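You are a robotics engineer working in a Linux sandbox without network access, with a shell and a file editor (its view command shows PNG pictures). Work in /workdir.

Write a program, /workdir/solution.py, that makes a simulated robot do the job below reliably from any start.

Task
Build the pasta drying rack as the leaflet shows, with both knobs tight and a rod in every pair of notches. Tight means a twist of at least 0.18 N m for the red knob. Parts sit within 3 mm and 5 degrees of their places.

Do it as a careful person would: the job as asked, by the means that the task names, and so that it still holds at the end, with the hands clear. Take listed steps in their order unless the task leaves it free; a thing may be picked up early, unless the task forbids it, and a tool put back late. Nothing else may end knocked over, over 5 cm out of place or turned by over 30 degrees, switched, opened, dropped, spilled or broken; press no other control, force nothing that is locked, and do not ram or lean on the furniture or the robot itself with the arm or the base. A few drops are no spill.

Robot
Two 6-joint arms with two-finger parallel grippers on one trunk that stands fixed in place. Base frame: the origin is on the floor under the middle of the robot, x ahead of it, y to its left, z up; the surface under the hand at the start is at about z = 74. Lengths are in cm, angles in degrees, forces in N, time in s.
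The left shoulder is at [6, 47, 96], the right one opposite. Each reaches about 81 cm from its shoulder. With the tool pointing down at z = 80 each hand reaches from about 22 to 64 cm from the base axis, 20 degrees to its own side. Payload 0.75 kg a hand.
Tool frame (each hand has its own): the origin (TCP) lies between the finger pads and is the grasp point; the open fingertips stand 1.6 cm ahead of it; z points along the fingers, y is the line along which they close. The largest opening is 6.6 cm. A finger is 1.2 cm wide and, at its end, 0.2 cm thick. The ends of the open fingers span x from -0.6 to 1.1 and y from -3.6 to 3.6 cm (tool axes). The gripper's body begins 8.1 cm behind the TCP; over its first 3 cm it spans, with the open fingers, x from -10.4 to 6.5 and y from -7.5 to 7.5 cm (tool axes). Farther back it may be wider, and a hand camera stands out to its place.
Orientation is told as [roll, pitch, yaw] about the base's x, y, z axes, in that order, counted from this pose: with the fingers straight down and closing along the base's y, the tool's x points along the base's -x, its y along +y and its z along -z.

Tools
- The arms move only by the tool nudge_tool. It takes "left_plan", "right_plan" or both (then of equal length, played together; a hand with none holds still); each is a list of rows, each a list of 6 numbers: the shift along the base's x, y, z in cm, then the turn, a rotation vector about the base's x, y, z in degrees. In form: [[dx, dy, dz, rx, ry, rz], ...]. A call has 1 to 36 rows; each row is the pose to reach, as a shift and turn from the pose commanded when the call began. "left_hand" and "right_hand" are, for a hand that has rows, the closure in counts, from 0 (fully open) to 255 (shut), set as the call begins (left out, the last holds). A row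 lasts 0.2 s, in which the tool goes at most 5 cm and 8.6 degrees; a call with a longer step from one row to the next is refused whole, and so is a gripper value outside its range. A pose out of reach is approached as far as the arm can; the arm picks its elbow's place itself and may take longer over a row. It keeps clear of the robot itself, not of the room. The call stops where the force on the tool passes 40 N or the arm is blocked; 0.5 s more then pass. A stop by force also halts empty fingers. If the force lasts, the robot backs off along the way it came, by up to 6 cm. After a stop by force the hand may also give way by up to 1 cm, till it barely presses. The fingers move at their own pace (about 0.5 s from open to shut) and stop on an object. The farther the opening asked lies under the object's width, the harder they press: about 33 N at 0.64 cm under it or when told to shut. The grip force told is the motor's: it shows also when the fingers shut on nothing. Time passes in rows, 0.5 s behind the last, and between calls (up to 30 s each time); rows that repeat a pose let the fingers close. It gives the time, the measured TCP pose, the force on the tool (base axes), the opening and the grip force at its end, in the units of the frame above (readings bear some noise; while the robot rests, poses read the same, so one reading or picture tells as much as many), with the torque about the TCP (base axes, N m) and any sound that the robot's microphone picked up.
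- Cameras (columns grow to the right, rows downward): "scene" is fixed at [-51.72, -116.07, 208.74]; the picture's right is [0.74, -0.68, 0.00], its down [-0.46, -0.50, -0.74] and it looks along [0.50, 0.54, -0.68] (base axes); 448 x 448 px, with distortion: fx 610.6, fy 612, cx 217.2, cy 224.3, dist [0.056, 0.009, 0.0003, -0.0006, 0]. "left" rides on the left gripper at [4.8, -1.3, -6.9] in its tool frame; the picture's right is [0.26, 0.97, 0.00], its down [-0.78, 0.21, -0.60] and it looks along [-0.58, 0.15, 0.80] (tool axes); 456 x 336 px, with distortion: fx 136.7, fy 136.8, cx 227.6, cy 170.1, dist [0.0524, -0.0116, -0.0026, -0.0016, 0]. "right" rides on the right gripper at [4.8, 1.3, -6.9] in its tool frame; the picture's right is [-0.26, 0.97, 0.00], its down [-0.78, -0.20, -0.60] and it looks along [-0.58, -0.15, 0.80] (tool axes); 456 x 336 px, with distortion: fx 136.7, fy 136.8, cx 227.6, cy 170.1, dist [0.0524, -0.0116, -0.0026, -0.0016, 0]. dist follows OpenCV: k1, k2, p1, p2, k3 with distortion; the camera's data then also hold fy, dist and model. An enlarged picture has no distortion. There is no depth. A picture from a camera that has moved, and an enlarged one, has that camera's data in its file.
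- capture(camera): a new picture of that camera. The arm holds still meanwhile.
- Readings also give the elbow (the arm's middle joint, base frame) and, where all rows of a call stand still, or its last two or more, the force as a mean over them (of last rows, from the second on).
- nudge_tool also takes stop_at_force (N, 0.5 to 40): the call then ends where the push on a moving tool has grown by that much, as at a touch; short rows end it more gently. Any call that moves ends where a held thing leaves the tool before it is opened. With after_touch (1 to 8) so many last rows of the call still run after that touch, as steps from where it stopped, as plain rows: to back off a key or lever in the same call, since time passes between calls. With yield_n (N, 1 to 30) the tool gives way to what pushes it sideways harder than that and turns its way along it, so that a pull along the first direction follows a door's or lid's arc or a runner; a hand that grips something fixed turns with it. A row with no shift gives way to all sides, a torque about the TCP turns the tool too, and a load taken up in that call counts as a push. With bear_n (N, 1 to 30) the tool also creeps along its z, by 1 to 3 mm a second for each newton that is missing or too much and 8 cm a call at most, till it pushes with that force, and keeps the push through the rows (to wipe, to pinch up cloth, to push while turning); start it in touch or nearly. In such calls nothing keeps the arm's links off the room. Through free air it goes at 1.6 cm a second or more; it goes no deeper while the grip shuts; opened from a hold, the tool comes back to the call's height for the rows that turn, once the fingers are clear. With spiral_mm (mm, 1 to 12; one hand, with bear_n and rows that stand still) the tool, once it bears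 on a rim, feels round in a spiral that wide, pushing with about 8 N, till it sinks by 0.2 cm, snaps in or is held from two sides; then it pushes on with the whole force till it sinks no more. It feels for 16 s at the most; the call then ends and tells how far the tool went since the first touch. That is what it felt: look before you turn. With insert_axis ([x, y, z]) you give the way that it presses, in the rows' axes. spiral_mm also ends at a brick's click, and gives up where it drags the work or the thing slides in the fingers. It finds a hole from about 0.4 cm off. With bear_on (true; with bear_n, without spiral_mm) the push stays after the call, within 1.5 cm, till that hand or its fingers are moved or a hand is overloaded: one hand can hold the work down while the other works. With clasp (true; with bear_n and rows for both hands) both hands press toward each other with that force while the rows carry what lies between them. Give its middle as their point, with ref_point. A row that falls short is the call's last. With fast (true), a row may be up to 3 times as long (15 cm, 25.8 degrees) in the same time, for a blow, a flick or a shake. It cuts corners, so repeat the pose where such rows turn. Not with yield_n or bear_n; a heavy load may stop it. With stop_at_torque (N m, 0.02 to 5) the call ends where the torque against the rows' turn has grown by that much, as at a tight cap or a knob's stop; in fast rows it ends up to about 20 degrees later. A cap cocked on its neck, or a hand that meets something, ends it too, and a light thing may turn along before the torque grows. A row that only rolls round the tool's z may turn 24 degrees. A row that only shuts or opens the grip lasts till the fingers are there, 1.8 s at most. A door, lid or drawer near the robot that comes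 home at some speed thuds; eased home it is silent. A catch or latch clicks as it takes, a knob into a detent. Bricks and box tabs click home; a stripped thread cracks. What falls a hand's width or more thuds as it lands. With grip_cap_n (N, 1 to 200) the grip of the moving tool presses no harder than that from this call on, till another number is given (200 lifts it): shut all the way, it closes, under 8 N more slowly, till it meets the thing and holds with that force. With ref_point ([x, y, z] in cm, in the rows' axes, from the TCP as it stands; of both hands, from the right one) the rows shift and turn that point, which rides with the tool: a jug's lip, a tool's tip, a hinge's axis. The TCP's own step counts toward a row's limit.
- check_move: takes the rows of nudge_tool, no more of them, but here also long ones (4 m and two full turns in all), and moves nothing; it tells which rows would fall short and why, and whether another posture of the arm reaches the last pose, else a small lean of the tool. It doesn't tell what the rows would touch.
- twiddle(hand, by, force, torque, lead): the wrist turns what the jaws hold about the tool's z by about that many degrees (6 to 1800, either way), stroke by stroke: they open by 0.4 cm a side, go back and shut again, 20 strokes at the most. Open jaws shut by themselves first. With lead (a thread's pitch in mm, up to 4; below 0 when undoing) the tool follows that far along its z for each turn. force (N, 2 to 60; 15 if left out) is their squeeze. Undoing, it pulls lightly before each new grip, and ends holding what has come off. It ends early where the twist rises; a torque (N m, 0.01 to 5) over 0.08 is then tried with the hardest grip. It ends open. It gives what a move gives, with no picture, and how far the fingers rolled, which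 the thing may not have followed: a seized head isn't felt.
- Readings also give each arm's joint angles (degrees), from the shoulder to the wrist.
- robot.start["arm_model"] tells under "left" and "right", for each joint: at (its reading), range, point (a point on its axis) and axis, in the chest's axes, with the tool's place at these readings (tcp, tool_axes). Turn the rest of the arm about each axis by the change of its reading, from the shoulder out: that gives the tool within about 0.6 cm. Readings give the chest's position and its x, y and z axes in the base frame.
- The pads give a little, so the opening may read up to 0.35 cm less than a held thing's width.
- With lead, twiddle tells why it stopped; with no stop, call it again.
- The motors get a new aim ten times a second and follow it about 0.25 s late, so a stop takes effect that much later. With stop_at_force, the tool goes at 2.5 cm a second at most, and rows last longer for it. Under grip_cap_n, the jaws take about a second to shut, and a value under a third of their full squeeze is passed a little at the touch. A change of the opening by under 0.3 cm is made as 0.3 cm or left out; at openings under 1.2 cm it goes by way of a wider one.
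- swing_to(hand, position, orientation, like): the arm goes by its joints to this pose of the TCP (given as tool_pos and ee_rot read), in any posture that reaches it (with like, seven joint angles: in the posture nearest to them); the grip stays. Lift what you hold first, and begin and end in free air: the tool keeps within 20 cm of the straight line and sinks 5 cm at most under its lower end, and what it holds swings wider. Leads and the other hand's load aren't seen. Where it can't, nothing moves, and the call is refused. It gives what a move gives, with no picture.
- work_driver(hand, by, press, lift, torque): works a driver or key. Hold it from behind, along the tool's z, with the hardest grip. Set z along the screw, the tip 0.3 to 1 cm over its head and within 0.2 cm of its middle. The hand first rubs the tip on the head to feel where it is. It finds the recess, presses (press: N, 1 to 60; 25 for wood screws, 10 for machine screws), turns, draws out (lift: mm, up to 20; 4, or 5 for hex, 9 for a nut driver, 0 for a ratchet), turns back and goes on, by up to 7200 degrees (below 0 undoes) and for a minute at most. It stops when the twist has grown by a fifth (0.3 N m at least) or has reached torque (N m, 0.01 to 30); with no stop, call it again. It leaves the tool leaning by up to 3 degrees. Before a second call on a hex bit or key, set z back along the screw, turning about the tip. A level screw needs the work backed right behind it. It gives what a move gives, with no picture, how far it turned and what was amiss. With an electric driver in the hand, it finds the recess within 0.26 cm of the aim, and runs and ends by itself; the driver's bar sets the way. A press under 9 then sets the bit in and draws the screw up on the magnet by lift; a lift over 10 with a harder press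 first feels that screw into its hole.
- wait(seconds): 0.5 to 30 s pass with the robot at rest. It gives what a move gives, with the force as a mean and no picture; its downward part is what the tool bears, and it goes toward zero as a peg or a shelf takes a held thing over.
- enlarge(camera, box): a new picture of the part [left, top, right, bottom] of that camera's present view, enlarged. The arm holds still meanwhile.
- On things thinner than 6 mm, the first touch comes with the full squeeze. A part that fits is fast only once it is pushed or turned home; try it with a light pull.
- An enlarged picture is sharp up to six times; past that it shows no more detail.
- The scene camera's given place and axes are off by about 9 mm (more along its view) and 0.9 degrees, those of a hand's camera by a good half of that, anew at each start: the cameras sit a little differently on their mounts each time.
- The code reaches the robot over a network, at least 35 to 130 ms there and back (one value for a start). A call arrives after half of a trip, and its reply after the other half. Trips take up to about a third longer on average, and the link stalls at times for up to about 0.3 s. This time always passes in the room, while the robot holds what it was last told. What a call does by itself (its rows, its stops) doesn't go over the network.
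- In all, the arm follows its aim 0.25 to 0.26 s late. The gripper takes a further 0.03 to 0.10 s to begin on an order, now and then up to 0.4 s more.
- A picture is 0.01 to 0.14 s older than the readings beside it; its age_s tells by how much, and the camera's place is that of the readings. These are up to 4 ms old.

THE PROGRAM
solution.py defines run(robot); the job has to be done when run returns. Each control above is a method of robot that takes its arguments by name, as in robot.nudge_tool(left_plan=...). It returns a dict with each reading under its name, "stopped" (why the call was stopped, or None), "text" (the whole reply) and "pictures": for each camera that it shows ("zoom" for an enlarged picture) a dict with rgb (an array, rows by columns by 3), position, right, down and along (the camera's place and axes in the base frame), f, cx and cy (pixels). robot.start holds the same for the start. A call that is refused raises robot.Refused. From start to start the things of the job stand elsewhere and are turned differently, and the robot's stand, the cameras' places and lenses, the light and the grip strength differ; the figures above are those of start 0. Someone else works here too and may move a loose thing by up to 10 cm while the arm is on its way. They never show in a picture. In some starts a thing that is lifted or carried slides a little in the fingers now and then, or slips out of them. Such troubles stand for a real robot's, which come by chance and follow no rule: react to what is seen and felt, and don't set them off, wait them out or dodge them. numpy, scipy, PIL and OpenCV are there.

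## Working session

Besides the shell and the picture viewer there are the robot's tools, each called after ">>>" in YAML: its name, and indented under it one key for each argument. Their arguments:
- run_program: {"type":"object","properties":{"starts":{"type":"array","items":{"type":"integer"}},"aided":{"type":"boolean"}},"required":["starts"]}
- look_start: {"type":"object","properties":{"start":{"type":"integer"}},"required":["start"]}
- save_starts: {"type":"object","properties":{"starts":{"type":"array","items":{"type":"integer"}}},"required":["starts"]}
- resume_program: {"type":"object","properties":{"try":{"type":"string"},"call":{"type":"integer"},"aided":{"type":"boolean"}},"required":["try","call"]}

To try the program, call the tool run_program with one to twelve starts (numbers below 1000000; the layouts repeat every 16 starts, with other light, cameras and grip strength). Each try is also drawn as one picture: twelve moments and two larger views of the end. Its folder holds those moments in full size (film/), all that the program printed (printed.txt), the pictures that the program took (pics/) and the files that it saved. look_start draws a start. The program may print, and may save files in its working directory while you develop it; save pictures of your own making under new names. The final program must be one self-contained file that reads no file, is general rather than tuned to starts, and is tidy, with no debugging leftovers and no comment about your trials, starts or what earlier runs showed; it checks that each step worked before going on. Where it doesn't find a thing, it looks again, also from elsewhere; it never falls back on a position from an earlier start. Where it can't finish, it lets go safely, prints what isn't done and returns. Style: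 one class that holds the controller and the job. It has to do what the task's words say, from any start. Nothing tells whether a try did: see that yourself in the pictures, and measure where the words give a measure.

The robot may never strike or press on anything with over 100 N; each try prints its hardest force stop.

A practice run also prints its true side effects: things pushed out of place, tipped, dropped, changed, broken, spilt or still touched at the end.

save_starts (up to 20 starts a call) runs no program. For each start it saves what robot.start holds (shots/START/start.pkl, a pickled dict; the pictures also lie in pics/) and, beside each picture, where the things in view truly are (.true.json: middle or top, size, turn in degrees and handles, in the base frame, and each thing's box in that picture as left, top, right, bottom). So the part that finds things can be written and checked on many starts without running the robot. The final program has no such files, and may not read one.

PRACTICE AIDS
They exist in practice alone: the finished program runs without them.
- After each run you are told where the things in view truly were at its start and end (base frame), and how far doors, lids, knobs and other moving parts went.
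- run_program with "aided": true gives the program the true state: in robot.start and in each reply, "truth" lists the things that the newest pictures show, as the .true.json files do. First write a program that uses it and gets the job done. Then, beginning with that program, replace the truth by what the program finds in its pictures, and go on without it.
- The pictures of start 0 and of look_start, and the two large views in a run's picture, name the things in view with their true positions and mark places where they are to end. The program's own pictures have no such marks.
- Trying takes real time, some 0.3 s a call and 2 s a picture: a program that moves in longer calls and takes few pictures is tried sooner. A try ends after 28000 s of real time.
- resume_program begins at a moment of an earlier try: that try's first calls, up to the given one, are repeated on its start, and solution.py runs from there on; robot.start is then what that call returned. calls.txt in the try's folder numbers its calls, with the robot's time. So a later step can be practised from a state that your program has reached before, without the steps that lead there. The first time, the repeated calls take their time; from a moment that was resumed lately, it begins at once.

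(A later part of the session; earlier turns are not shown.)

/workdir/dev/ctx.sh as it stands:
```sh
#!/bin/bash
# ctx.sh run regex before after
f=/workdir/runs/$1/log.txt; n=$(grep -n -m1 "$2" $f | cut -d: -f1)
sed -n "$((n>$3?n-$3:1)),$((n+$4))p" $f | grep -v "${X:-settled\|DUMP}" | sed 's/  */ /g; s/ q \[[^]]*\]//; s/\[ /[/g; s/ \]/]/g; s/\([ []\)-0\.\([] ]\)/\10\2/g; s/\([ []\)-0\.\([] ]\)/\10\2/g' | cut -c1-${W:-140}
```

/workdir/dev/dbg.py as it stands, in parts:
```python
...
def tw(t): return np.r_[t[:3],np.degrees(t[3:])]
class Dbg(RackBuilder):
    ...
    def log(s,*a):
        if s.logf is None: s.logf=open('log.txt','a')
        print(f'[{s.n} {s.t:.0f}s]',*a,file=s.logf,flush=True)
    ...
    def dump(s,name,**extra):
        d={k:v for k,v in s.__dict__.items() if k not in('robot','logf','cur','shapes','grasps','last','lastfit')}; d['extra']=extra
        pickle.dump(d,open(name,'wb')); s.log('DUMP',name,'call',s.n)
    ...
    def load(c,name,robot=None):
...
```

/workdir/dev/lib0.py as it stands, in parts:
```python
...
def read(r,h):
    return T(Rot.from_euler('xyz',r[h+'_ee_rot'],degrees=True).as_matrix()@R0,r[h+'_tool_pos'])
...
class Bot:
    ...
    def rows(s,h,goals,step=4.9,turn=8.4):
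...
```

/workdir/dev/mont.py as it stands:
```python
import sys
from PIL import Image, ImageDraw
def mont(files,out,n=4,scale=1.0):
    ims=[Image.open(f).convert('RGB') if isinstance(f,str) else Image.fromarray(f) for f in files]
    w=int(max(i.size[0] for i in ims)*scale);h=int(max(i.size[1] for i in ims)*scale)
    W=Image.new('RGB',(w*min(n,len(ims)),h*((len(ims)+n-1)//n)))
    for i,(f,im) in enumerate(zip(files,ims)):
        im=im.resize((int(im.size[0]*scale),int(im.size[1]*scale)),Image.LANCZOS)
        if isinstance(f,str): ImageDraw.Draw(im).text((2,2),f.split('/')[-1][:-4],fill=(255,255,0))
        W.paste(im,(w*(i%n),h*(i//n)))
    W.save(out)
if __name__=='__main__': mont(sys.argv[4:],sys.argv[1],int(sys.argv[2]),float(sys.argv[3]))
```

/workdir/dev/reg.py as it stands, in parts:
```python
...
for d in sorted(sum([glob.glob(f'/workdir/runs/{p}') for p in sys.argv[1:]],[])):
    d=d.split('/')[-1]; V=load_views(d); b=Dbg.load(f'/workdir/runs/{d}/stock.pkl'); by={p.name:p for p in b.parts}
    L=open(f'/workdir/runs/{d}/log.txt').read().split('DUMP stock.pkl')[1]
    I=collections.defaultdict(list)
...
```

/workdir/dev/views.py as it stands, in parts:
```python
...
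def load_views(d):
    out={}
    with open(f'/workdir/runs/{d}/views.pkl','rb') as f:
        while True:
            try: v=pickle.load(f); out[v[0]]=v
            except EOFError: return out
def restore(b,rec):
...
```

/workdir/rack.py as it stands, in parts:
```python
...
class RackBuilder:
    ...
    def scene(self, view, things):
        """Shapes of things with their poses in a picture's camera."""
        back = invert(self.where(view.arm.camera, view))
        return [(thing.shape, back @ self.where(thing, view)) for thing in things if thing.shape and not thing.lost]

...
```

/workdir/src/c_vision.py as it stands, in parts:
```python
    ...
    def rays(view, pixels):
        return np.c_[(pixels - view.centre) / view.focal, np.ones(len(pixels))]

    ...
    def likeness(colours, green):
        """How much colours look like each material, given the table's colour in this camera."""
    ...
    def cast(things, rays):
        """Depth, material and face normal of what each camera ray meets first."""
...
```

```bash
cd /workdir; W=140 X='DUMP\|settled\|v [0-9]* [tu]\|v [0-9]* base' dev/ctx.sh 036_start35 "THREAD False" 16 9; echo; W=140 X='DUMP\|settled' dev/ctx.sh 036_start35 "knob 1 is not where" 5 0; echo;  W=140 X='DUMP\|settled' dev/ctx.sh 036_start36 "seems not to sit" 18 0
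```

```text
[249 323s] drive right 1 0.9s at [46.29 -29.91 99.1] miss [-0.05 0 0.07 -0.04 0.25 0.05] F [7.4, 3.0, 0.1] o 2.86
[250 323s] v 72 knob 2 OK q=0.77/0.50 n=57 d [0.08 -0.01 -0.14 -0.18 -1.05 -0.01]
[250 323s] v 72 bearer 1 OK q=0.85/0.53 n=83 d [0.02 -0.01 0.04 0. 0.05 -0.04]
[251 325s] drive right 1 1.5s at [46.03 -30.01 98.7] miss [0.22 0.12 0.03 0.14 -0.26 -0.01] F [-7.0, -3.0, -2.9] o 2.86
[252 326s] drive right 1 0.9s at [46.16 -29.92 98.76] miss [0.08 0.02 -0.07 0.14 -0.37 0] F [-5.5, -1.7, -1.3] o 2.86
[253 327s] drive right 1 0.8s at [46.3 -29.89 98.82] miss [-0.06 0 -0.05 -0.01 0.15 -0.01] F [-3.7, -0.7, -1.1] o 2.86
[254 328s] drive right 1 0.9s at [46.33 -29.86 98.83] miss [-0.09 -0.03 -0.01 -0.11 0.25 0.] F [3.2, 1.5, 0.3] o 2.86
[255 328s] drive right 1 0.9s at [46.2 -29.92 98.82] miss [0.04 0.02 0. 0.05 -0.13 0.01] F [-3.9, -1.5, -1.8] o 2.86
[256 330s] drive right 1 1.2s at [46.45 -29.83 98.45] miss [-0.25 -0.09 -0.56 -0.31 0.67 0.04] F [2.2, 0.3, 14.2] o 2.86
[257 332s] rolled True 76 twist 0.05 o 2.86 z 98.47
[258 333s] drive right 1 1.1s at [46.26 -29.84 98.84] miss [-0.01 -0.11 0.15 0.1 0.02 0.13] F [-0.2, 0.4, -3.9] o 2.86
[259 333s] v 73 knob 2 OK q=0.84/0.50 n=57 d [0.01 -0.01 -0.04 0.19 0.02 0]
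[259 333s] THREAD False [0.03 0.09 1.2 -0.12 -0.25 -68.72]
[260 334s] drive right 2 1.5s at [46.23 -29.86 100.63] miss [0.03 0.02 0.01 -0.11 -0.04 -0.09] F [0.3, 0.8, -4.1] o 2.86
[261 339s] drive right 9 4.5s at [48.71 -29.26 99.7] miss [-0.09 0.07 -0.12 -0.03 -0.11 0.08] F [-8.2, -3.5, -2.6] o 2.86
[262 339s] v 74 knob 2 OK q=0.76/0.50 n=58 d [0.02 -0.01 -0.02 -0.11 -0.19 0]
[262 339s] v 74 bearer 1 OK q=0.87/0.54 n=88 d [0.03 -0.01 0.02 -0.01 -0.13 -0.34]
[263 340s] drive right 2 1.9s at [46.27 -29.92 99.33] miss [-0.07 0.05 -0.06 -0.04 0.06 -0.16] F [10.5, 3.9, 1.4] o 2.86

[422 567s] FILL knob
[422 567s] GRASP right knob 1 8
[424 579s] drive right 35 11.2s at [35.99 -43.95 81.95] miss [-0.12 -0.12 0.02 -0.28 0.03 -0.15] F [2.6, 0.5, 2.8] o 4.99
[425 579s] v 112 knob 1 BAD q=0.00/0.01 n=58 d [0 0. 0. 0 0. 0]
[425 579s] SETBACK RuntimeError('knob 1 is not where it was') ['assemble', 'fill', 'fetch', 'pick', 'close_on', 'mislay']

[226 274s] v 68 upright 2 OK q=0.87/0.50 n=49 d [-0.02 -0.03 0. -0.1 -0.01 0.03]
[227 276s] drive right 1 1.8s at [42.31 -8.96 98.13] miss [-0.1 -0.08 -0.03 -0.58 0.37 0.21] F [2.0, 1.8, 2.1] o 2.54
[228 277s] drive right 1 0.8s at [42.12 -9.15 98.1] miss [0.09 0.1 0.03 0.31 -0.27 -0.08] F [-1.0, -2.2, -2.2] o 2.54
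[229 278s] drive right 1 0.8s at [42.16 -9.09 98.12] miss [0.05 0.04 -0.03 0.08 -0.18 -0.07] F [-1.1, -2.3, -1.5] o 2.54
[230 279s] drive right 1 1.1s at [42.37 -9. 97.14] miss [-0.16 -0.03 -0.09 -0.28 0.27 -0.05] F [0.4, 1.2, 3.0] o 2.54
[231 280s] drive right 2 1.2s at [42.55 -8.82 96.19] miss [-0.34 -0.21 -1.14 -0.88 0.83 0.02] F [0.6, 0.5, 11.1] o 2.56
[233 282s] pushed 5.0 [42.65 -8.78 95.75] [2.3, 1.8, 12.1]
[235 284s] pushed 10 [42.67 -8.81 95.72] [-2.3, -2.6, 6.6]
[237 286s] pushed 18.0 [42.75 -8.76 95.66] [1.9, 1.2, 8.9]
[237 286s] LOWERED bearer True [0.64 0.32 0.49 1.1 -0.76 -0.12] radial [0.65 0.28]
[239 289s] drive right 5 1.4s at [42.22 -8.72 101.2] miss [0.13 -0.18 -0.08 -0.27 0.36 -0.05] F [-8.7, -9.3, -4.4] o 3.64
[240 289s] v 69 base 1 OK q=0.77/0.51 n=139 d [-0.07 -0.11 0. -0.06 0.11 0.1]
[240 289s] v 69 tray 1 OK q=0.72/0.45 n=219 d [0.04 0.11 -0.02 0.1 -0.09 -0.01]
[240 289s] v 69 upright 1 BAD q=0.30/0.07 n=54 d [0.03 -0.01 -0.01 0.03 0.08 0.03]
[240 289s] v 69 upright 2 OK q=0.86/0.50 n=53 d [-0.01 -0.05 0. -0.12 -0.02 0.16]
[240 289s] v 69 bearer 1 OK q=0.53/0.09 n=159 d [0.17 -0.06 0.11 -0.09 0.44 -0.28]
[240 289s] v 69 bearer 1 OK q=0.87/0.80 n=101 d [-0.26 0 1.06 0.24 -25.62 0.31]
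[240 289s] SETBACK RuntimeError('bearer 1 seems not to sit') ['assemble', 'fill']
```

```bash
cd /workdir; python3 dev/mont.py /tmp/m.png 3 0.8 runs/036_start36/v068.jpg runs/036_start36/v069.jpg runs/036_start35/v072.jpg runs/036_start35/v073.jpg runs/036_start35/v075.jpg runs/036_start35/v112.jpg; sed -n '/\[264 /,/\[345 /p' runs/036_start35/log.txt | grep -v "settled\|  v \|rating\| on \|bias\| drive" | cut -c1-140;  sed -n '/\[240 289s\] SETB/,/FILLED bearer/p' runs/036_start36/log.txt | grep  "seat\|GRASP\|LAY\|LOWER\|FILL\|gripped" | sed 's/  */ /g' | cut -c1-140
```

```text
[264 340s] SETBACK RuntimeError('knob 2 has slid in the fingers') ['assemble', 'fill', 'fit_part', 'start_thread', 'line_up', 'look_at_seat'
[264 340s] DUMP set264.pkl call 264
[285 365s] INSPECT
[290 376s]  seat tray 1 0.21 own [ 0.1   0.05 -0.14] base [-0.02  0.11 -0.14 -0.26 -0.17  0.04]
[290 376s]  seat upright 2 0.09 own [ 0.02 -0.01 -0.07] base [ 0.02  0.02 -0.07 -0.35 -0.15 -0.54]
[290 376s]  seat upright 1 0.08 own [ 0.03  0.   -0.06] base [ 0.01  0.03 -0.06 -0.33  0.02 -0.29]
[290 376s]  seat bearer 1 0.04 own [ 0.03 -0.01 -0.  ] base [ 0.15  0.01 -0.08 -0.05  0.29 -0.43]
[290 376s]  seat bearer 2 0.04 own [-0.02 -0.01 -0.03] base [ 0.11 -0.02 -0.09 -0.14  0.3  -0.33]
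[290 376s] INSPECTED 5 lost []
[290 376s] DUMP stock290.pkl call 290
[290 376s] FILL knob
[290 376s] LAY right knob 2 [ 34.  -77.5  74. ]
[297 390s] GRASP right knob 2 0
[303 395s]  gripped 2.86
[314 409s]  rolled True 76 twist 0.03 o 2.86 z 98.36
[316 410s] THREAD False [  0.07  -0.13   1.13  -0.53   0.12 -68.84]
[326 424s]  rolled True 76 twist 0.05 o 2.86 z 98.1
[332 430s]  pushed 4 [ 46.24 -29.84  98.1 ] [-0.4, -0.3, 4.3]
[332 430s] THREAD True [ 0.1   0.07  0.53  0.33 -0.41 -0.19]
[333 432s]  rolled True 160 twist 0.03 o 2.86 z 98.1
[335 437s]  rolled True -160 twist 0.01 o 4.06 z 98.14
[339 442s]  regrip 0.58
[340 446s]  rolled True 159 twist 0.04 o 2.89 z 97.79
[342 450s]  rolled True -160 twist 0.01 o 3.99 z 97.86
[344 453s]  regrip 0.48
[345 457s]  rolled True 159 twist 0.04 o 2.9 z 97.84
[266 327s] seat tray 1 0.13 own [ 0.03 -0.08 -0.09] base [-0.09 -0. -0.09 -0.16 -0.09 -0.31]
[266 327s] seat upright 1 0.06 own [ 0.04 0.03 -0. ] base [ 0.02 -0.05 -0. -0.26 0.36 0.11]
[266 327s] seat upright 2 0.06 own [ 0.03 -0.02 -0.03] base [-0.03 -0.02 -0.03 0.14 -0.01 -0.82]
[266 327s] FILL bearer
[266 327s] GRASP right bearer 1 2
[272 341s] gripped 2.56
[291 360s] LOWERED bearer True [-0.55 -0. -0.31 -0.32 0.58 -0.29] radial [0.26 0.49]
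[294 363s] FILLED bearer 1 0.16 [ 0.09 0.03 -0.11 -0.38 0.14 -0.21]
```

View /tmp/m.png

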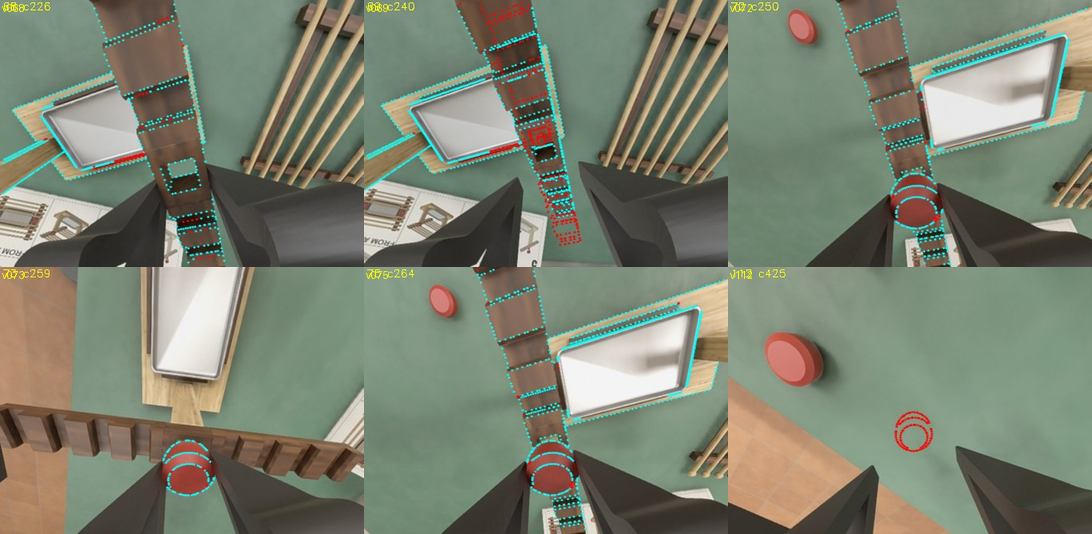

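```bash
cd /workdir; W=130 X='DUMP\|settled' dev/ctx.sh 036_start38 "knob 2 does not show" 7 0; W=130 X='DUMP\|settled' dev/ctx.sh 036_start38 "rod 4 is not where" 4 0; W=130 X='DUMP\|settled' dev/ctx.sh 036_start37 "upright 2 is not where" 5 0; grep -h "upright 2" runs/036_start37/log.txt | grep -v "  v " | head -14 | sed 's/  */ /g' | cut -c1-110; grep -n "REPLY" runs/036*/log.txt | grep -v "torque grew" | cut -c1-200
```

```text
[326 426s] v 89 knob 2 OK q=0.73/0.49 n=70 d [0.01 0.04 -0.01 0.03 0.02 0.]
[327 428s] drive right 3 1.6s at [27.62 -32.36 75.88] miss [-0.09 0.03 0.08 -0.11 0.28 0.22] F [-2.8, -2.2, 2.2] o 4.95
[328 429s] gripped 2.84
[329 430s] drive right 5 1.4s at [27.57 -32.34 82.05] miss [0.01 -0.03 -0.18 -0.3 0.21 -0.24] F [0.8, 0.6, -4.9] o 2.84
[330 430s] v 90 knob 2 BAD q=0.31/0.13 n=63 d [0.01 -0.03 -0.01 -0.61 0.51 -0.01]
[330 430s] SETBACK RuntimeError('knob 2 does not show in the right hand') ['assemble', 'fill', 'fetch', 'pick', 'in_hand']
[687 923s] GRASP left rod 4 472
[688 925s] drive left 26 2.4s at [57.93 43.02 81.64] miss [0.25 0.14 0.19 -0.1 -0.34 -0.28] F [-9.2, 1.9, 1.5] o 2.61
[689 925s] v 181 rod 4 BAD q=0.29/0.08 n=178 d [0.18 2.31 2.33 -4.26 -0.02 0.03]
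[689 925s] SETBACK RuntimeError('rod 4 is not where it was') ['assemble', 'fill', 'fetch', 'pick', 'close_on', 'mislay']
[73 96s] v 28 upright 2 OK q=0.87/0.53 n=183 d [-0.16 1.39 -1.35 -0.31 0.03 -0.2]
[74 98s] drive right 2 1.3s at [39.98 -34.77 79.48] miss [-0.01 0.13 -0.08 -0.02 -0.02 -0.11] F [1.1, 0.6, 3.4] o 4.59
[75 98s] v 29 upright 2 BAD q=0.12/0.03 n=206 d [-0.01 0.21 0. 0.77 0.03 0.01]
[75 98s] SETBACK RuntimeError('upright 2 is not where it was') ['assemble', 'prepare_site', 'park', 'pick', 'close_on', 'mislay']
[22 19s] rating upright 2 0.67 [ 41.63 -36.33 75.3 ]
[22 19s] rating upright 2 0.67 [ 39.93 -36.33 75.3 ]
[22 19s] rating upright 2 0.63 [ 39.03 -36.33 75.3 ]
[22 19s] rating upright 2 0.62 [ 40.73 -36.33 75.3 ]
[22 19s] upright 2 [ 40.54 -36.26 75.3 ] -0.4 on None
[39 51s] GRASP right upright 2 29
[47 60s] SETBACK RuntimeError('upright 2 slipped out of the right hand') ['assemble', 'prepare_site', 'park', 
[70 85s] rating upright 2 0.69 [ 41.97 -36. 75.3 ]
[70 85s] rating upright 2 0.69 [ 40.27 -36. 75.3 ]
[70 85s] rating upright 2 0.62 [ 39.37 -36. 75.3 ]
[70 85s] rating upright 2 0.62 [ 41.07 -36. 75.3 ]
[70 85s] upright 2 [ 41.19 -36.14 75.11] -0.9 on None
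[71 94s] GRASP right upright 2 23
[75 98s] SETBACK RuntimeError('upright 2 is not where it was') ['assemble', 'prepare_site', 'park', 'pick', 'c
runs/036_start36/log.txt:226:[102 124s] REPLY nudge_tool ['stopped in row 4 (right hand): the held thing left the tool; the commanded pose is now the measured one']
runs/036_start36/log.txt:1320:[747 972s] REPLY nudge_tool ['stopped in row 8 (left hand): the held thing left the tool; the commanded pose is now the measured one']
runs/036_start37/log.txt:147:[46 59s] REPLY nudge_tool ['stopped in row 4 (right hand): the held thing left the tool; the commanded pose is now the measured one']
```

```bash
cd /workdir; python3 dev/mont.py /tmp/m.png 3 0.8 runs/036_start38/v089.jpg runs/036_start38/v090.jpg runs/036_start38/v181.jpg runs/036_start37/v028.jpg runs/036_start37/v029.jpg runs/036_start37/v027.jpg; sed -n '/\[330 430s\] SETB/,/THREAD/p' runs/036_start38/log.txt | grep  "knob 2\|GRASP\|LAY\|THREAD\|FILL\|gripped" | sed 's/  */ /g' | cut -c1-110 | head -20; grep "rod 4" runs/036_start38/log.txt | grep -v "  v " | sed 's/  */ /g' | cut -c1-110
```

```text
[330 430s] SETBACK RuntimeError('knob 2 does not show in the right hand') ['assemble', 'fill', 'fetch', 'pick'
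[356 471s] knob 2 [ 41.65 -12.52 105.21] -134.6 on right
[356 471s] FILL knob
[359 477s] v 103 knob 2 OK q=0.72/0.50 n=60 d [-0.05 -0.03 -0.03 0.04 0.94 -0.01]
[361 480s] v 104 knob 2 OK q=0.64/0.49 n=56 d [ 0.02 0. -0.02 0.1 -0.21 -0. ]
[366 485s] v 105 knob 2 OK q=0.73/0.50 n=50 d [-0.01 0. 0.01 -0.21 0.34 0.01]
[369 489s] THREAD True [-0.06 -0.03 0.59 -0.04 0.24 0.01]
[22 23s] rating rod 4 0.68 [47. 46. 75.3]
[22 23s] rod 4 [46.67 46.02 75.28] 165.7 on None
[356 471s] rating rod 4 0.68 [46.64 46.08 75.28]
[356 471s] rod 4 [46.64 46.08 75.28] 165.8 on None
[687 923s] GRASP left rod 4 472
[689 925s] SETBACK RuntimeError('rod 4 is not where it was') ['assemble', 'fill', 'fetch', 'pick', 'close_on',
[715 961s] INSPECTED 13 lost ['rod 4']
[715 961s] rating rod 4 0.6 [42.67 31.67 75.3 ]
[715 961s] rod 4 [42.83 31.63 75.49] 160.0 on None
[747 1012s] GRASP left rod 4 472
[757 1023s] GRASP right rod 4 61
[777 1050s] FILLED rod 4 0.07 [-0.02 -0.02 -0.02 -0.22 -0.05 -0.06]
[781 1058s] seat rod 4 0.07 own [-0.02 -0.07 -0.02] base [ 0. -0.01 0.01 0.11 -0.02 -0.03]
```

View /tmp/m.png

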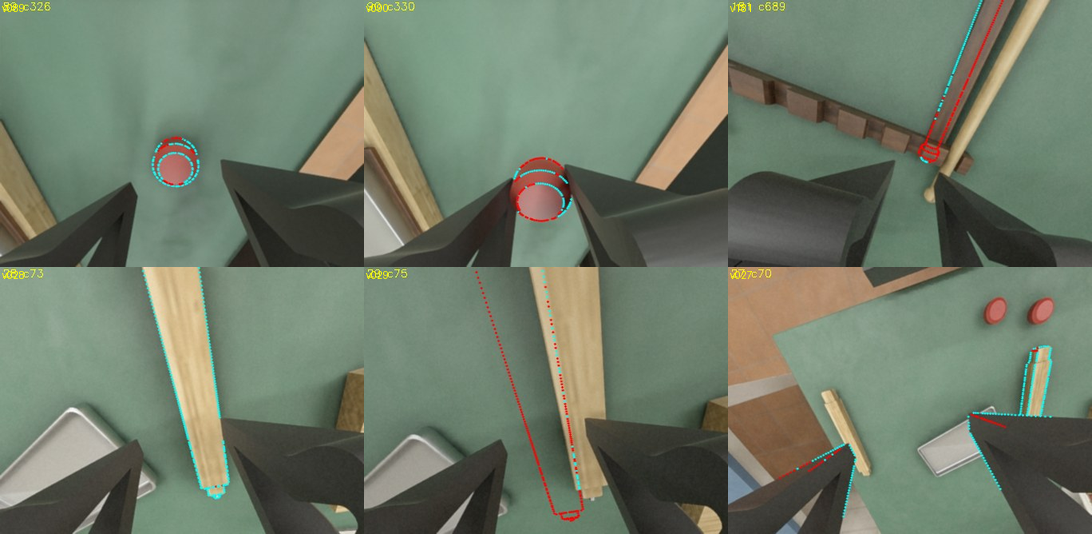

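```bash
cd /workdir; grep "upright 2" runs/036_start37/log.txt | grep " on " | head -4| sed 's/  */ /g'; grep -A4 "GRASP left rod" runs/036_start38/log.txt | grep "GRASP\|  v " | sed 's/  */ /g' | cut -c1-100; grep "^\[22 .*\] rod" runs/036_start38/log.txt; cd dev; cat > /tmp/e.py <<'E'
from views import *
V=load_views('036_start38'); b=Dbg.load('/workdir/runs/036_start38/stock.pkl')
v=restore(b,V[90]); print(v.green)
for y in range(192,284,5):
    c=v.image[y,221]+4; u=np.log(c[0]/c[1])-v.green[0]-0.27; vv=np.log(c[2]/c[1])-v.green[1]-0.15
    print(y,v.image[y,221].round(),round(u,2),round(vv,2),round(u+.55*vv,2),round(np.log(c.mean()/v.green[2]),2),b.likeness(v.image[y,221],v.green).round(1))
E
PYTHONPATH=.:$PYTHONPATH python3 /tmp/e.py
```

```text
[22 19s] upright 2 [ 40.54 -36.26 75.3 ] -0.4 on None
[70 85s] upright 2 [ 41.19 -36.14 75.11] -0.9 on None
[96 121s] upright 2 [ 37.36 -32.43 75.08] -0.6 on None
[479 646s] GRASP left rod 3 55
[481 648s] v 121 rod 3 OK q=0.85/0.50 n=270 d [ 0.02 0.08 -0.16 0.05 0.21 -0.01]
[514 695s] GRASP left rod 2 55
[516 697s] v 131 rod 2 OK q=0.86/0.50 n=266 d [ 0.03 0.32 -0.12 -1.11 0.18 -0. ]
[550 743s] GRASP left rod 5 55
[552 745s] v 141 rod 5 OK q=0.86/0.50 n=259 d [ 0.05 0.55 -0.18 -1.9 0.27 0.01]
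[590 793s] GRASP left rod 1 55
[592 796s] v 151 rod 1 OK q=0.85/0.50 n=255 d [ 0.06 0.65 -0.36 -2.94 0.29 0.02]
[621 836s] GRASP left rod 8 541
[623 838s] v 161 rod 8 OK q=0.83/0.50 n=166 d [-0.02 1.1 0.68 -4.2 -0.01 -0. ]
[652 879s] GRASP left rod 7 541
[655 882s] v 171 rod 7 OK q=0.52/0.37 n=136 d [ 0.04 -1.25 -1.14 -0.84 0.15 0.01]
[687 923s] GRASP left rod 4 472
[689 925s] v 181 rod 4 BAD q=0.29/0.08 n=178 d [ 0.18 2.31 2.33 -4.26 -0.02 0.03]
[716 969s] GRASP left rod 6 541
[718 971s] v 194 rod 6 OK q=0.80/0.50 n=181 d [ 0.03 0.06 -0.09 -0.1 0.05 0. ]
[747 1012s] GRASP left rod 4 472
[749 1015s] v 204 rod 4 OK q=0.81/0.50 n=180 d [ 0.01 -0.15 0.06 -2.24 0.02 -0. ]
[22 23s] rod 1  [45.84 42.9  75.35] 165.6 on None
[22 23s] rod 2  [44.27 36.66 75.42] 165.8 on None
[22 23s] rod 3  [43.47 33.55 75.46] 165.7 on None
[22 23s] rod 4  [46.67 46.02 75.28] 165.7 on None
[22 23s] rod 5  [45.07 39.77 75.38] 165.7 on None
[22 23s] rod 6  [42.67 30.45 75.49] 165.7 on None
[22 23s] rod 7  [47.43 49.11 75.33] 165.7 on None
[22 23s] rod 8  [41.9  27.35 75.51] 165.6 on None
[ -0.25  -0.17 125.48]
192 [100. 132. 111.] -0.29 -0.15 -0.37 -0.06 [0. 0. 0. 0. 0. 1. 1.]
197 [111.  96.  78.] 0.12 -0.18 0.02 -0.24 [1.  0.5 0.  0.1 0.  1.  0. ]
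202 [127.  59.  44.] 0.71 -0.25 0.57 -0.44 [0. 0. 1. 0. 0. 1. 0.]
207 [130.  54.  40.] 0.81 -0.26 0.67 -0.47 [0. 0. 1. 0. 0. 1. 0.]
212 [134.  52.  40.] 0.88 -0.22 0.76 -0.46 [0. 0. 1. 0. 0. 1. 0.]
217 [162.  70.  60.] 0.78 -0.13 0.71 -0.21 [0. 0. 1. 0. 0. 1. 0.]
222 [158.  70.  58.] 0.76 -0.16 0.67 -0.23 [0. 0. 1. 0. 0. 1. 0.]
227 [151.  69.  59.] 0.73 -0.13 0.66 -0.26 [0. 0. 1. 0. 0. 1. 0.]
232 [159. 100.  95.] 0.43 -0.03 0.41 -0.03 [0.  0.8 0.2 0.  0.  1.  0. ]
237 [161. 101.  96.] 0.43 -0.03 0.41 -0.02 [0.  0.7 0.3 0.  0.  1.  0. ]
242 [163. 105.  99.] 0.4 -0.04 0.38 0.01 [0. 1. 0. 0. 0. 1. 0.]
247 [159. 103.  99.] 0.4 -0.02 0.39 -0.01 [0.  0.9 0.1 0.  0.  1.  0. ]
252 [155. 104.  99.] 0.36 -0.03 0.35 -0.02 [0. 1. 0. 0. 0. 1. 0.]
257 [151. 106. 101.] 0.32 -0.03 0.3 -0.02 [0. 1. 0. 0. 0. 1. 0.]
262 [148. 107. 104.] 0.29 -0.01 0.29 -0.01 [0. 1. 0. 0. 0. 1. 0.]
267 [147. 110. 106.] 0.26 -0.02 0.25 -0.0 [0. 1. 0. 0. 0. 1. 0.]
272 [149. 112. 109.] 0.25 -0.01 0.25 0.01 [0. 1. 0. 0. 0. 1. 0.]
277 [105. 110.  95.] -0.07 -0.12 -0.14 -0.16 [0.  0.  0.  1.  0.  1.  0.1]
282 [ 86. 111.  93.] -0.27 -0.15 -0.35 -0.22 [0. 0. 0. 0. 0. 1. 1.]
```

```bash
cd /workdir; grep "^\[\(356\|715\) .*\] rod" runs/036_start38/log.txt | cut -c1-80; sed -n '/GRASP left rod 5/,/GRASP right/p' runs/036_start38/log.txt | sed 's/  */ /g; s/ q \[[^]]*\]//' | cut -c1-140; python3 dev/mont.py /tmp/m.png 3 0.8 runs/036_start38/v{121,141,151,161,171,194}.jpg
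```

```text
[356 471s] rod 1  [45.81 42.96 75.35] 165.7 on None
[356 471s] rod 2  [44.25 36.72 75.42] 165.8 on None
[356 471s] rod 3  [43.46 33.61 75.46] 165.8 on None
[356 471s] rod 4  [46.64 46.08 75.28] 165.8 on None
[356 471s] rod 5  [45.05 39.83 75.38] 165.8 on None
[356 471s] rod 6  [42.66 30.51 75.49] 165.8 on None
[356 471s] rod 7  [47.39 49.18 75.33] 165.8 on None
[356 471s] rod 8  [41.9  27.4  75.52] 165.7 on None
[715 961s] rod 1  [ 34.86 -23.85  95.06] -76.6 on bearer 1
[715 961s] rod 2  [ 32.13 -24.46  95.05] -76.5 on bearer 1
[715 961s] rod 3  [ 54.8  -19.42  94.94] -76.4 on bearer 1
[715 961s] rod 4  [42.83 31.63 75.49] 160.0 on None
[715 961s] rod 5  [ 52.02 -19.97  94.95] -76.7 on bearer 1
[715 961s] rod 6  [49.05 49.81 75.29] 160.0 on None
[715 961s] rod 7  [ 37.61 -23.29  95.01] -76.5 on bearer 1
[715 961s] rod 8  [ 49.31 -20.51  94.98] -76.5 on bearer 1
[550 743s] GRASP left rod 5 55
[551 745s] drive left 15 2.0s at [38.16 41.62 81.71] miss [ 0.08 -0.07 0.12 0.12 -0.53 -0.17] F [1.1, -0.5, 3.4] o 2.64
[551 745s] settled True [ 0.09 -0.06 0.11 0.12 -0.53 -0.17]
[552 745s] v 141 rod 5 OK q=0.86/0.50 n=259 d [ 0.05 0.55 -0.18 -1.9 0.27 0.01]
[553 746s] drive left 3 1.5s at [38.65 42.3 78.37] miss [-0.01 -0.06 0.1 -0.27 0.08 -0.09] F [0.9, -0.1, 3.4] o 2.64
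[553 746s] settled True [-0.01 -0.07 0.1 -0.27 0.08 -0.09]
[554 746s] v 142 rod 5 OK q=0.86/0.50 n=250 d [-0.02 0.06 -0.06 0.05 0.03 -0. ]
[555 748s] drive left 2 1.7s at [38.67 42.15 75.88] miss [ 0.04 0.12 0.11 0.15 -0.28 0.25] F [-4.0, -0.5, 3.0] o 2.64
[555 748s] settled True [ 0.05 0.12 0.11 0.15 -0.28 0.25]
[556 749s] gripped 0.63
[557 751s] drive left 5 1.4s at [38.76 42.29 81.93] miss [-0.01 -0.09 -0.04 -0.21 0.22 -0.22] F [-0.2, 0.2, -6.0] o 0.63
[558 751s] v 143 rod 5 OK q=0.77/0.50 n=80 d [ 0.12 0.05 -0.03 -1.69 -1.23 -3.04]
[561 756s] drive left 25 5.6s at [32.49 8.93 94.22] miss [-0.2 -0.02 -0.13 -0.12 0.23 -0.37] F [4.1, -3.6, -3.4] o 0.63
[562 756s] v 144 rod 5 OK q=0.76/0.49 n=135 d [-0.19 0.07 0.07 0.04 -0.24 -0.54]
[562 756s] GRASP right rod 5 31
```

View /tmp/m.png

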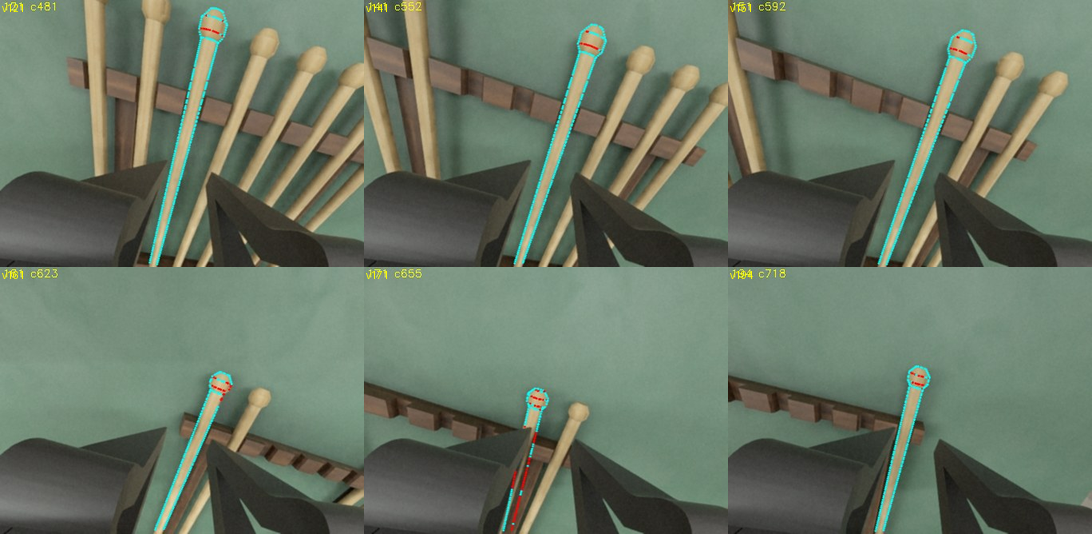

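```bash
cd /workdir/dev; cat > /tmp/e.py <<'E'
from views import *
import glob,re
for d in sorted(glob.glob('/workdir/runs/03[56]*')):
    if not os.path.exists(d+'/f15.pkl'): continue
    d=d.split('/')[-1]; V=load_views(d); b=Dbg.load(f'/workdir/runs/{d}/f15.pkl'); R={'left':{}, 'right':{}}
    c0={a.name:None for a in b.arms}
    for i in sorted(V):
        restore(b,V[i])
        for a in b.arms:
            if c0[a.name] is None: c0[a.name]=a.camera.pose.copy()
            if a.load and a.load.kind=='rod': R[a.name][a.load.name]=np.degrees(np.arcsin(a.load.pose[1,2]*np.sign(a.load.pose[0,2])))
    print(d[-7:],*[f'{k} {np.round(list(v.values()),1)} cam {tw(gap(c0[k],getattr(b,k).camera.pose))[3:].round(1)}' for k,v in R.items()])
E
PYTHONPATH=.:$PYTHONPATH python3 /tmp/e.py
```

```text
start28 left [-1.3  1.   0.1 -0.2  0.2  0.2  0.2 -0.2] cam [ 0.1 -0.6 -0.1] right [-0.4  0.1  0.  -0.1 -0.2 -0.  -0.   0.1] cam [-0.4  0.5  0.4]
start29 left [-0.   0.1 -0.1  0.1  0.1 -0.3 -0.4 -0.1] cam [-0.5  0.5  0.4] right [0.1 0.2 0.1 0.2 0.1 0.3 0.3 0.2] cam [-0.3 -0.1  0.4]
start31 left [-0.4  0.1  0.1  0.1 -0.3  0.2  0.1  0. ] cam [-0.   0.5 -0.2] right [ 0.2 -0.1 -0.1  0.   0.1 -0.1  0.1 -0.1] cam [-0.1  0.3  0.3]
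start32 left [-0.5 -0.   0.1 -0.   0.2 -0.2 -0.1  0.2] cam [-0.9  0.8  0.2] right [-0.3  0.1 -0.3  0.   0.3 -0.2  0.1 -0. ] cam [ 0.5 -0.3 -0.1]
start34 left [ 0.2  0.8  0.7  0.4 -0.5 -0.2  0.3  0.5] cam [0.1 0.4 0. ] right [ 0.2 -0.1  0.2  0.  -0.   0.2  0.2  0.2] cam [-0.5  0.3  0. ]
start33 left [ 0.1 -0.5 -0.6 -0.2 -0.1  0.  -0.2] cam [-0.  -0.2 -0.4] right [0.2 0.2 0.1 0.3 0.2 0.2 0.4 0.2] cam [-0.2  0.3  0.1]
start35 left [ 0.6  0.3 -0.   0.  -0.2  0.4 -0.   0.1] cam [-0.1  0.2  0.3] right [0.5 0.5 0.3 0.4 0.3 0.4 0.3 0.3] cam [-0.2 -0.6 -0.1]
start36 left [ 0.1  0.2  0.1 -0.5  0.2  0.1 -0.  -0.1] cam [ 0.4 -0.  -0.2] right [-0.1  0.3  0.1  0.2  0.   0.4  0.1  1.1] cam [ 0.  -0.4  0.3]
start37 left [-0.   0.  -0.3 -0.2  0.2  0.3  0.1] cam [ 0.2  0.2 -0.2] right [ 0.1 -0.   0.1  0.1 -0.  -0.  -0.4  0.2] cam [ 0.3 -0.2 -0.1]
start38 left [1.6 1.4 1.2 1.2 1.3 2.2 1.9 1. ] cam [ 0.  -0.2  0.7] right [-0.   0.2  0.  -0.1  0.3 -0.  -0.1  0.2] cam [ 0.1 -0.  -0.1]
start39 left [-0.1  0.1  0.2  0.1  0.2  0.1 -0.1  0.2] cam [-1.   0.2 -0.3] right [-0.1  0.  -0.2  0.3  0.1  0.2  0.3  0. ] cam [ 0.2 -0.1  0.3]
```

```bash
cd /workdir/dev; cat > /tmp/e.py <<'E'
from views import *
import glob,re
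from scipy.ndimage import binary_erosion
D={k:[] for k in (PINE,WALNUT,RED,STEEL,BLACK)}; rng=np.random.default_rng(0)
for d in sorted(glob.glob('/workdir/runs/03[56]*')+glob.glob('/workdir/runs/027*')):
    d=d.split('/')[-1]; V=load_views(d); b=Dbg.load(f'/workdir/runs/{d}/stock.pkl')
    L=open(f'/workdir/runs/{d}/log.txt').read().split('DUMP stock.pkl')[1]
    ids=sorted({int(x) for x in re.findall(r'v (\d+) knob \d OK',L)}); ids=list(rng.permutation(ids)[:10])+list(rng.permutation(sorted({int(x) for x in re.findall(r'v (\d+) bearer \d OK',L)}))[:5])
    for i in ids:
        if i+1 not in V or i not in V: continue
        v=restore(b,V[i]); rows,cols=np.mgrid[:v.size[1]:3,:v.size[0]:3]
        mat=b.cast(b.scene(v,b.things),b.rays(v,np.c_[cols.ravel(),rows.ravel()]))[1].reshape(rows.shape)
        c=v.image[::3,::3]+4; u=np.log(c[...,0]/c[...,1])-v.green[0]-0.27; w=np.log(c[...,2]/c[...,1])-v.green[1]-0.15; l=np.log(c.mean(-1)/v.green[2])
        for k in D:
            m=binary_erosion(mat==k,iterations=2); X=np.c_[u[m],w[m],l[m]]; D[k].append(X[rng.permutation(len(X))[:300]])
D={k:np.vstack(v) for k,v in D.items()}; pickle.dump(D,open('/tmp/cols.pkl','wb'))
im=np.full((600,900,3),255,np.uint8)
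for k,col in ((BLACK,(0,0,0)),(STEEL,(200,150,0)),(PINE,(0,200,230)),(WALNUT,(20,70,120)),(RED,(0,0,255))):
    X=D[k]; x=((X[:,0]+0.4)*450).astype(int).clip(0,899); y=((0.4-X[:,1])*450).astype(int).clip(0,599); im[y,x]=col
for t in np.arange(-0.4,1.6,0.2): im[::6,int((t+0.4)*450+.5)%900]=128; cv2.putText(im,f'{t:.1f}',(int((t+0.4)*450),590),0,0.4,(0,0,0))
for t in np.arange(-0.8,0.41,0.2): im[int((0.4-t)*450+.5)%600,::6]=128; cv2.putText(im,f'{t:.1f}',(0,int((0.4-t)*450)),0,0.4,(0,0,0))
cv2.imwrite('/tmp/m.png',im)
for kk in (0.55,0.8,1.0,1.2):
    print(kk,'red',np.percentile(D[RED]@(1,kk,0),[1,2,5,10,25]),'walnut',np.percentile(D[WALNUT]@(1,kk,0),[75,90,95,98,99]),'black',np.percentile(D[BLACK]@(1,kk,0),[95,99]))
E
PYTHONPATH=.:$PYTHONPATH python3 /tmp/e.py
```

```text
0.55 red [0.41 0.47 0.53 0.57 0.64] walnut [0.12 0.15 0.17 0.19 0.22] black [0.03 0.11]
0.8 red [0.4  0.45 0.51 0.55 0.62] walnut [0.07 0.09 0.1  0.13 0.15] black [0.01 0.09]
1.0 red [0.39 0.44 0.49 0.54 0.59] walnut [0.03 0.05 0.07 0.09 0.1 ] black [-0.    0.07]
1.2 red [0.37 0.42 0.48 0.52 0.57] walnut [0.   0.03 0.04 0.06 0.07] black [-0.01  0.06]
```

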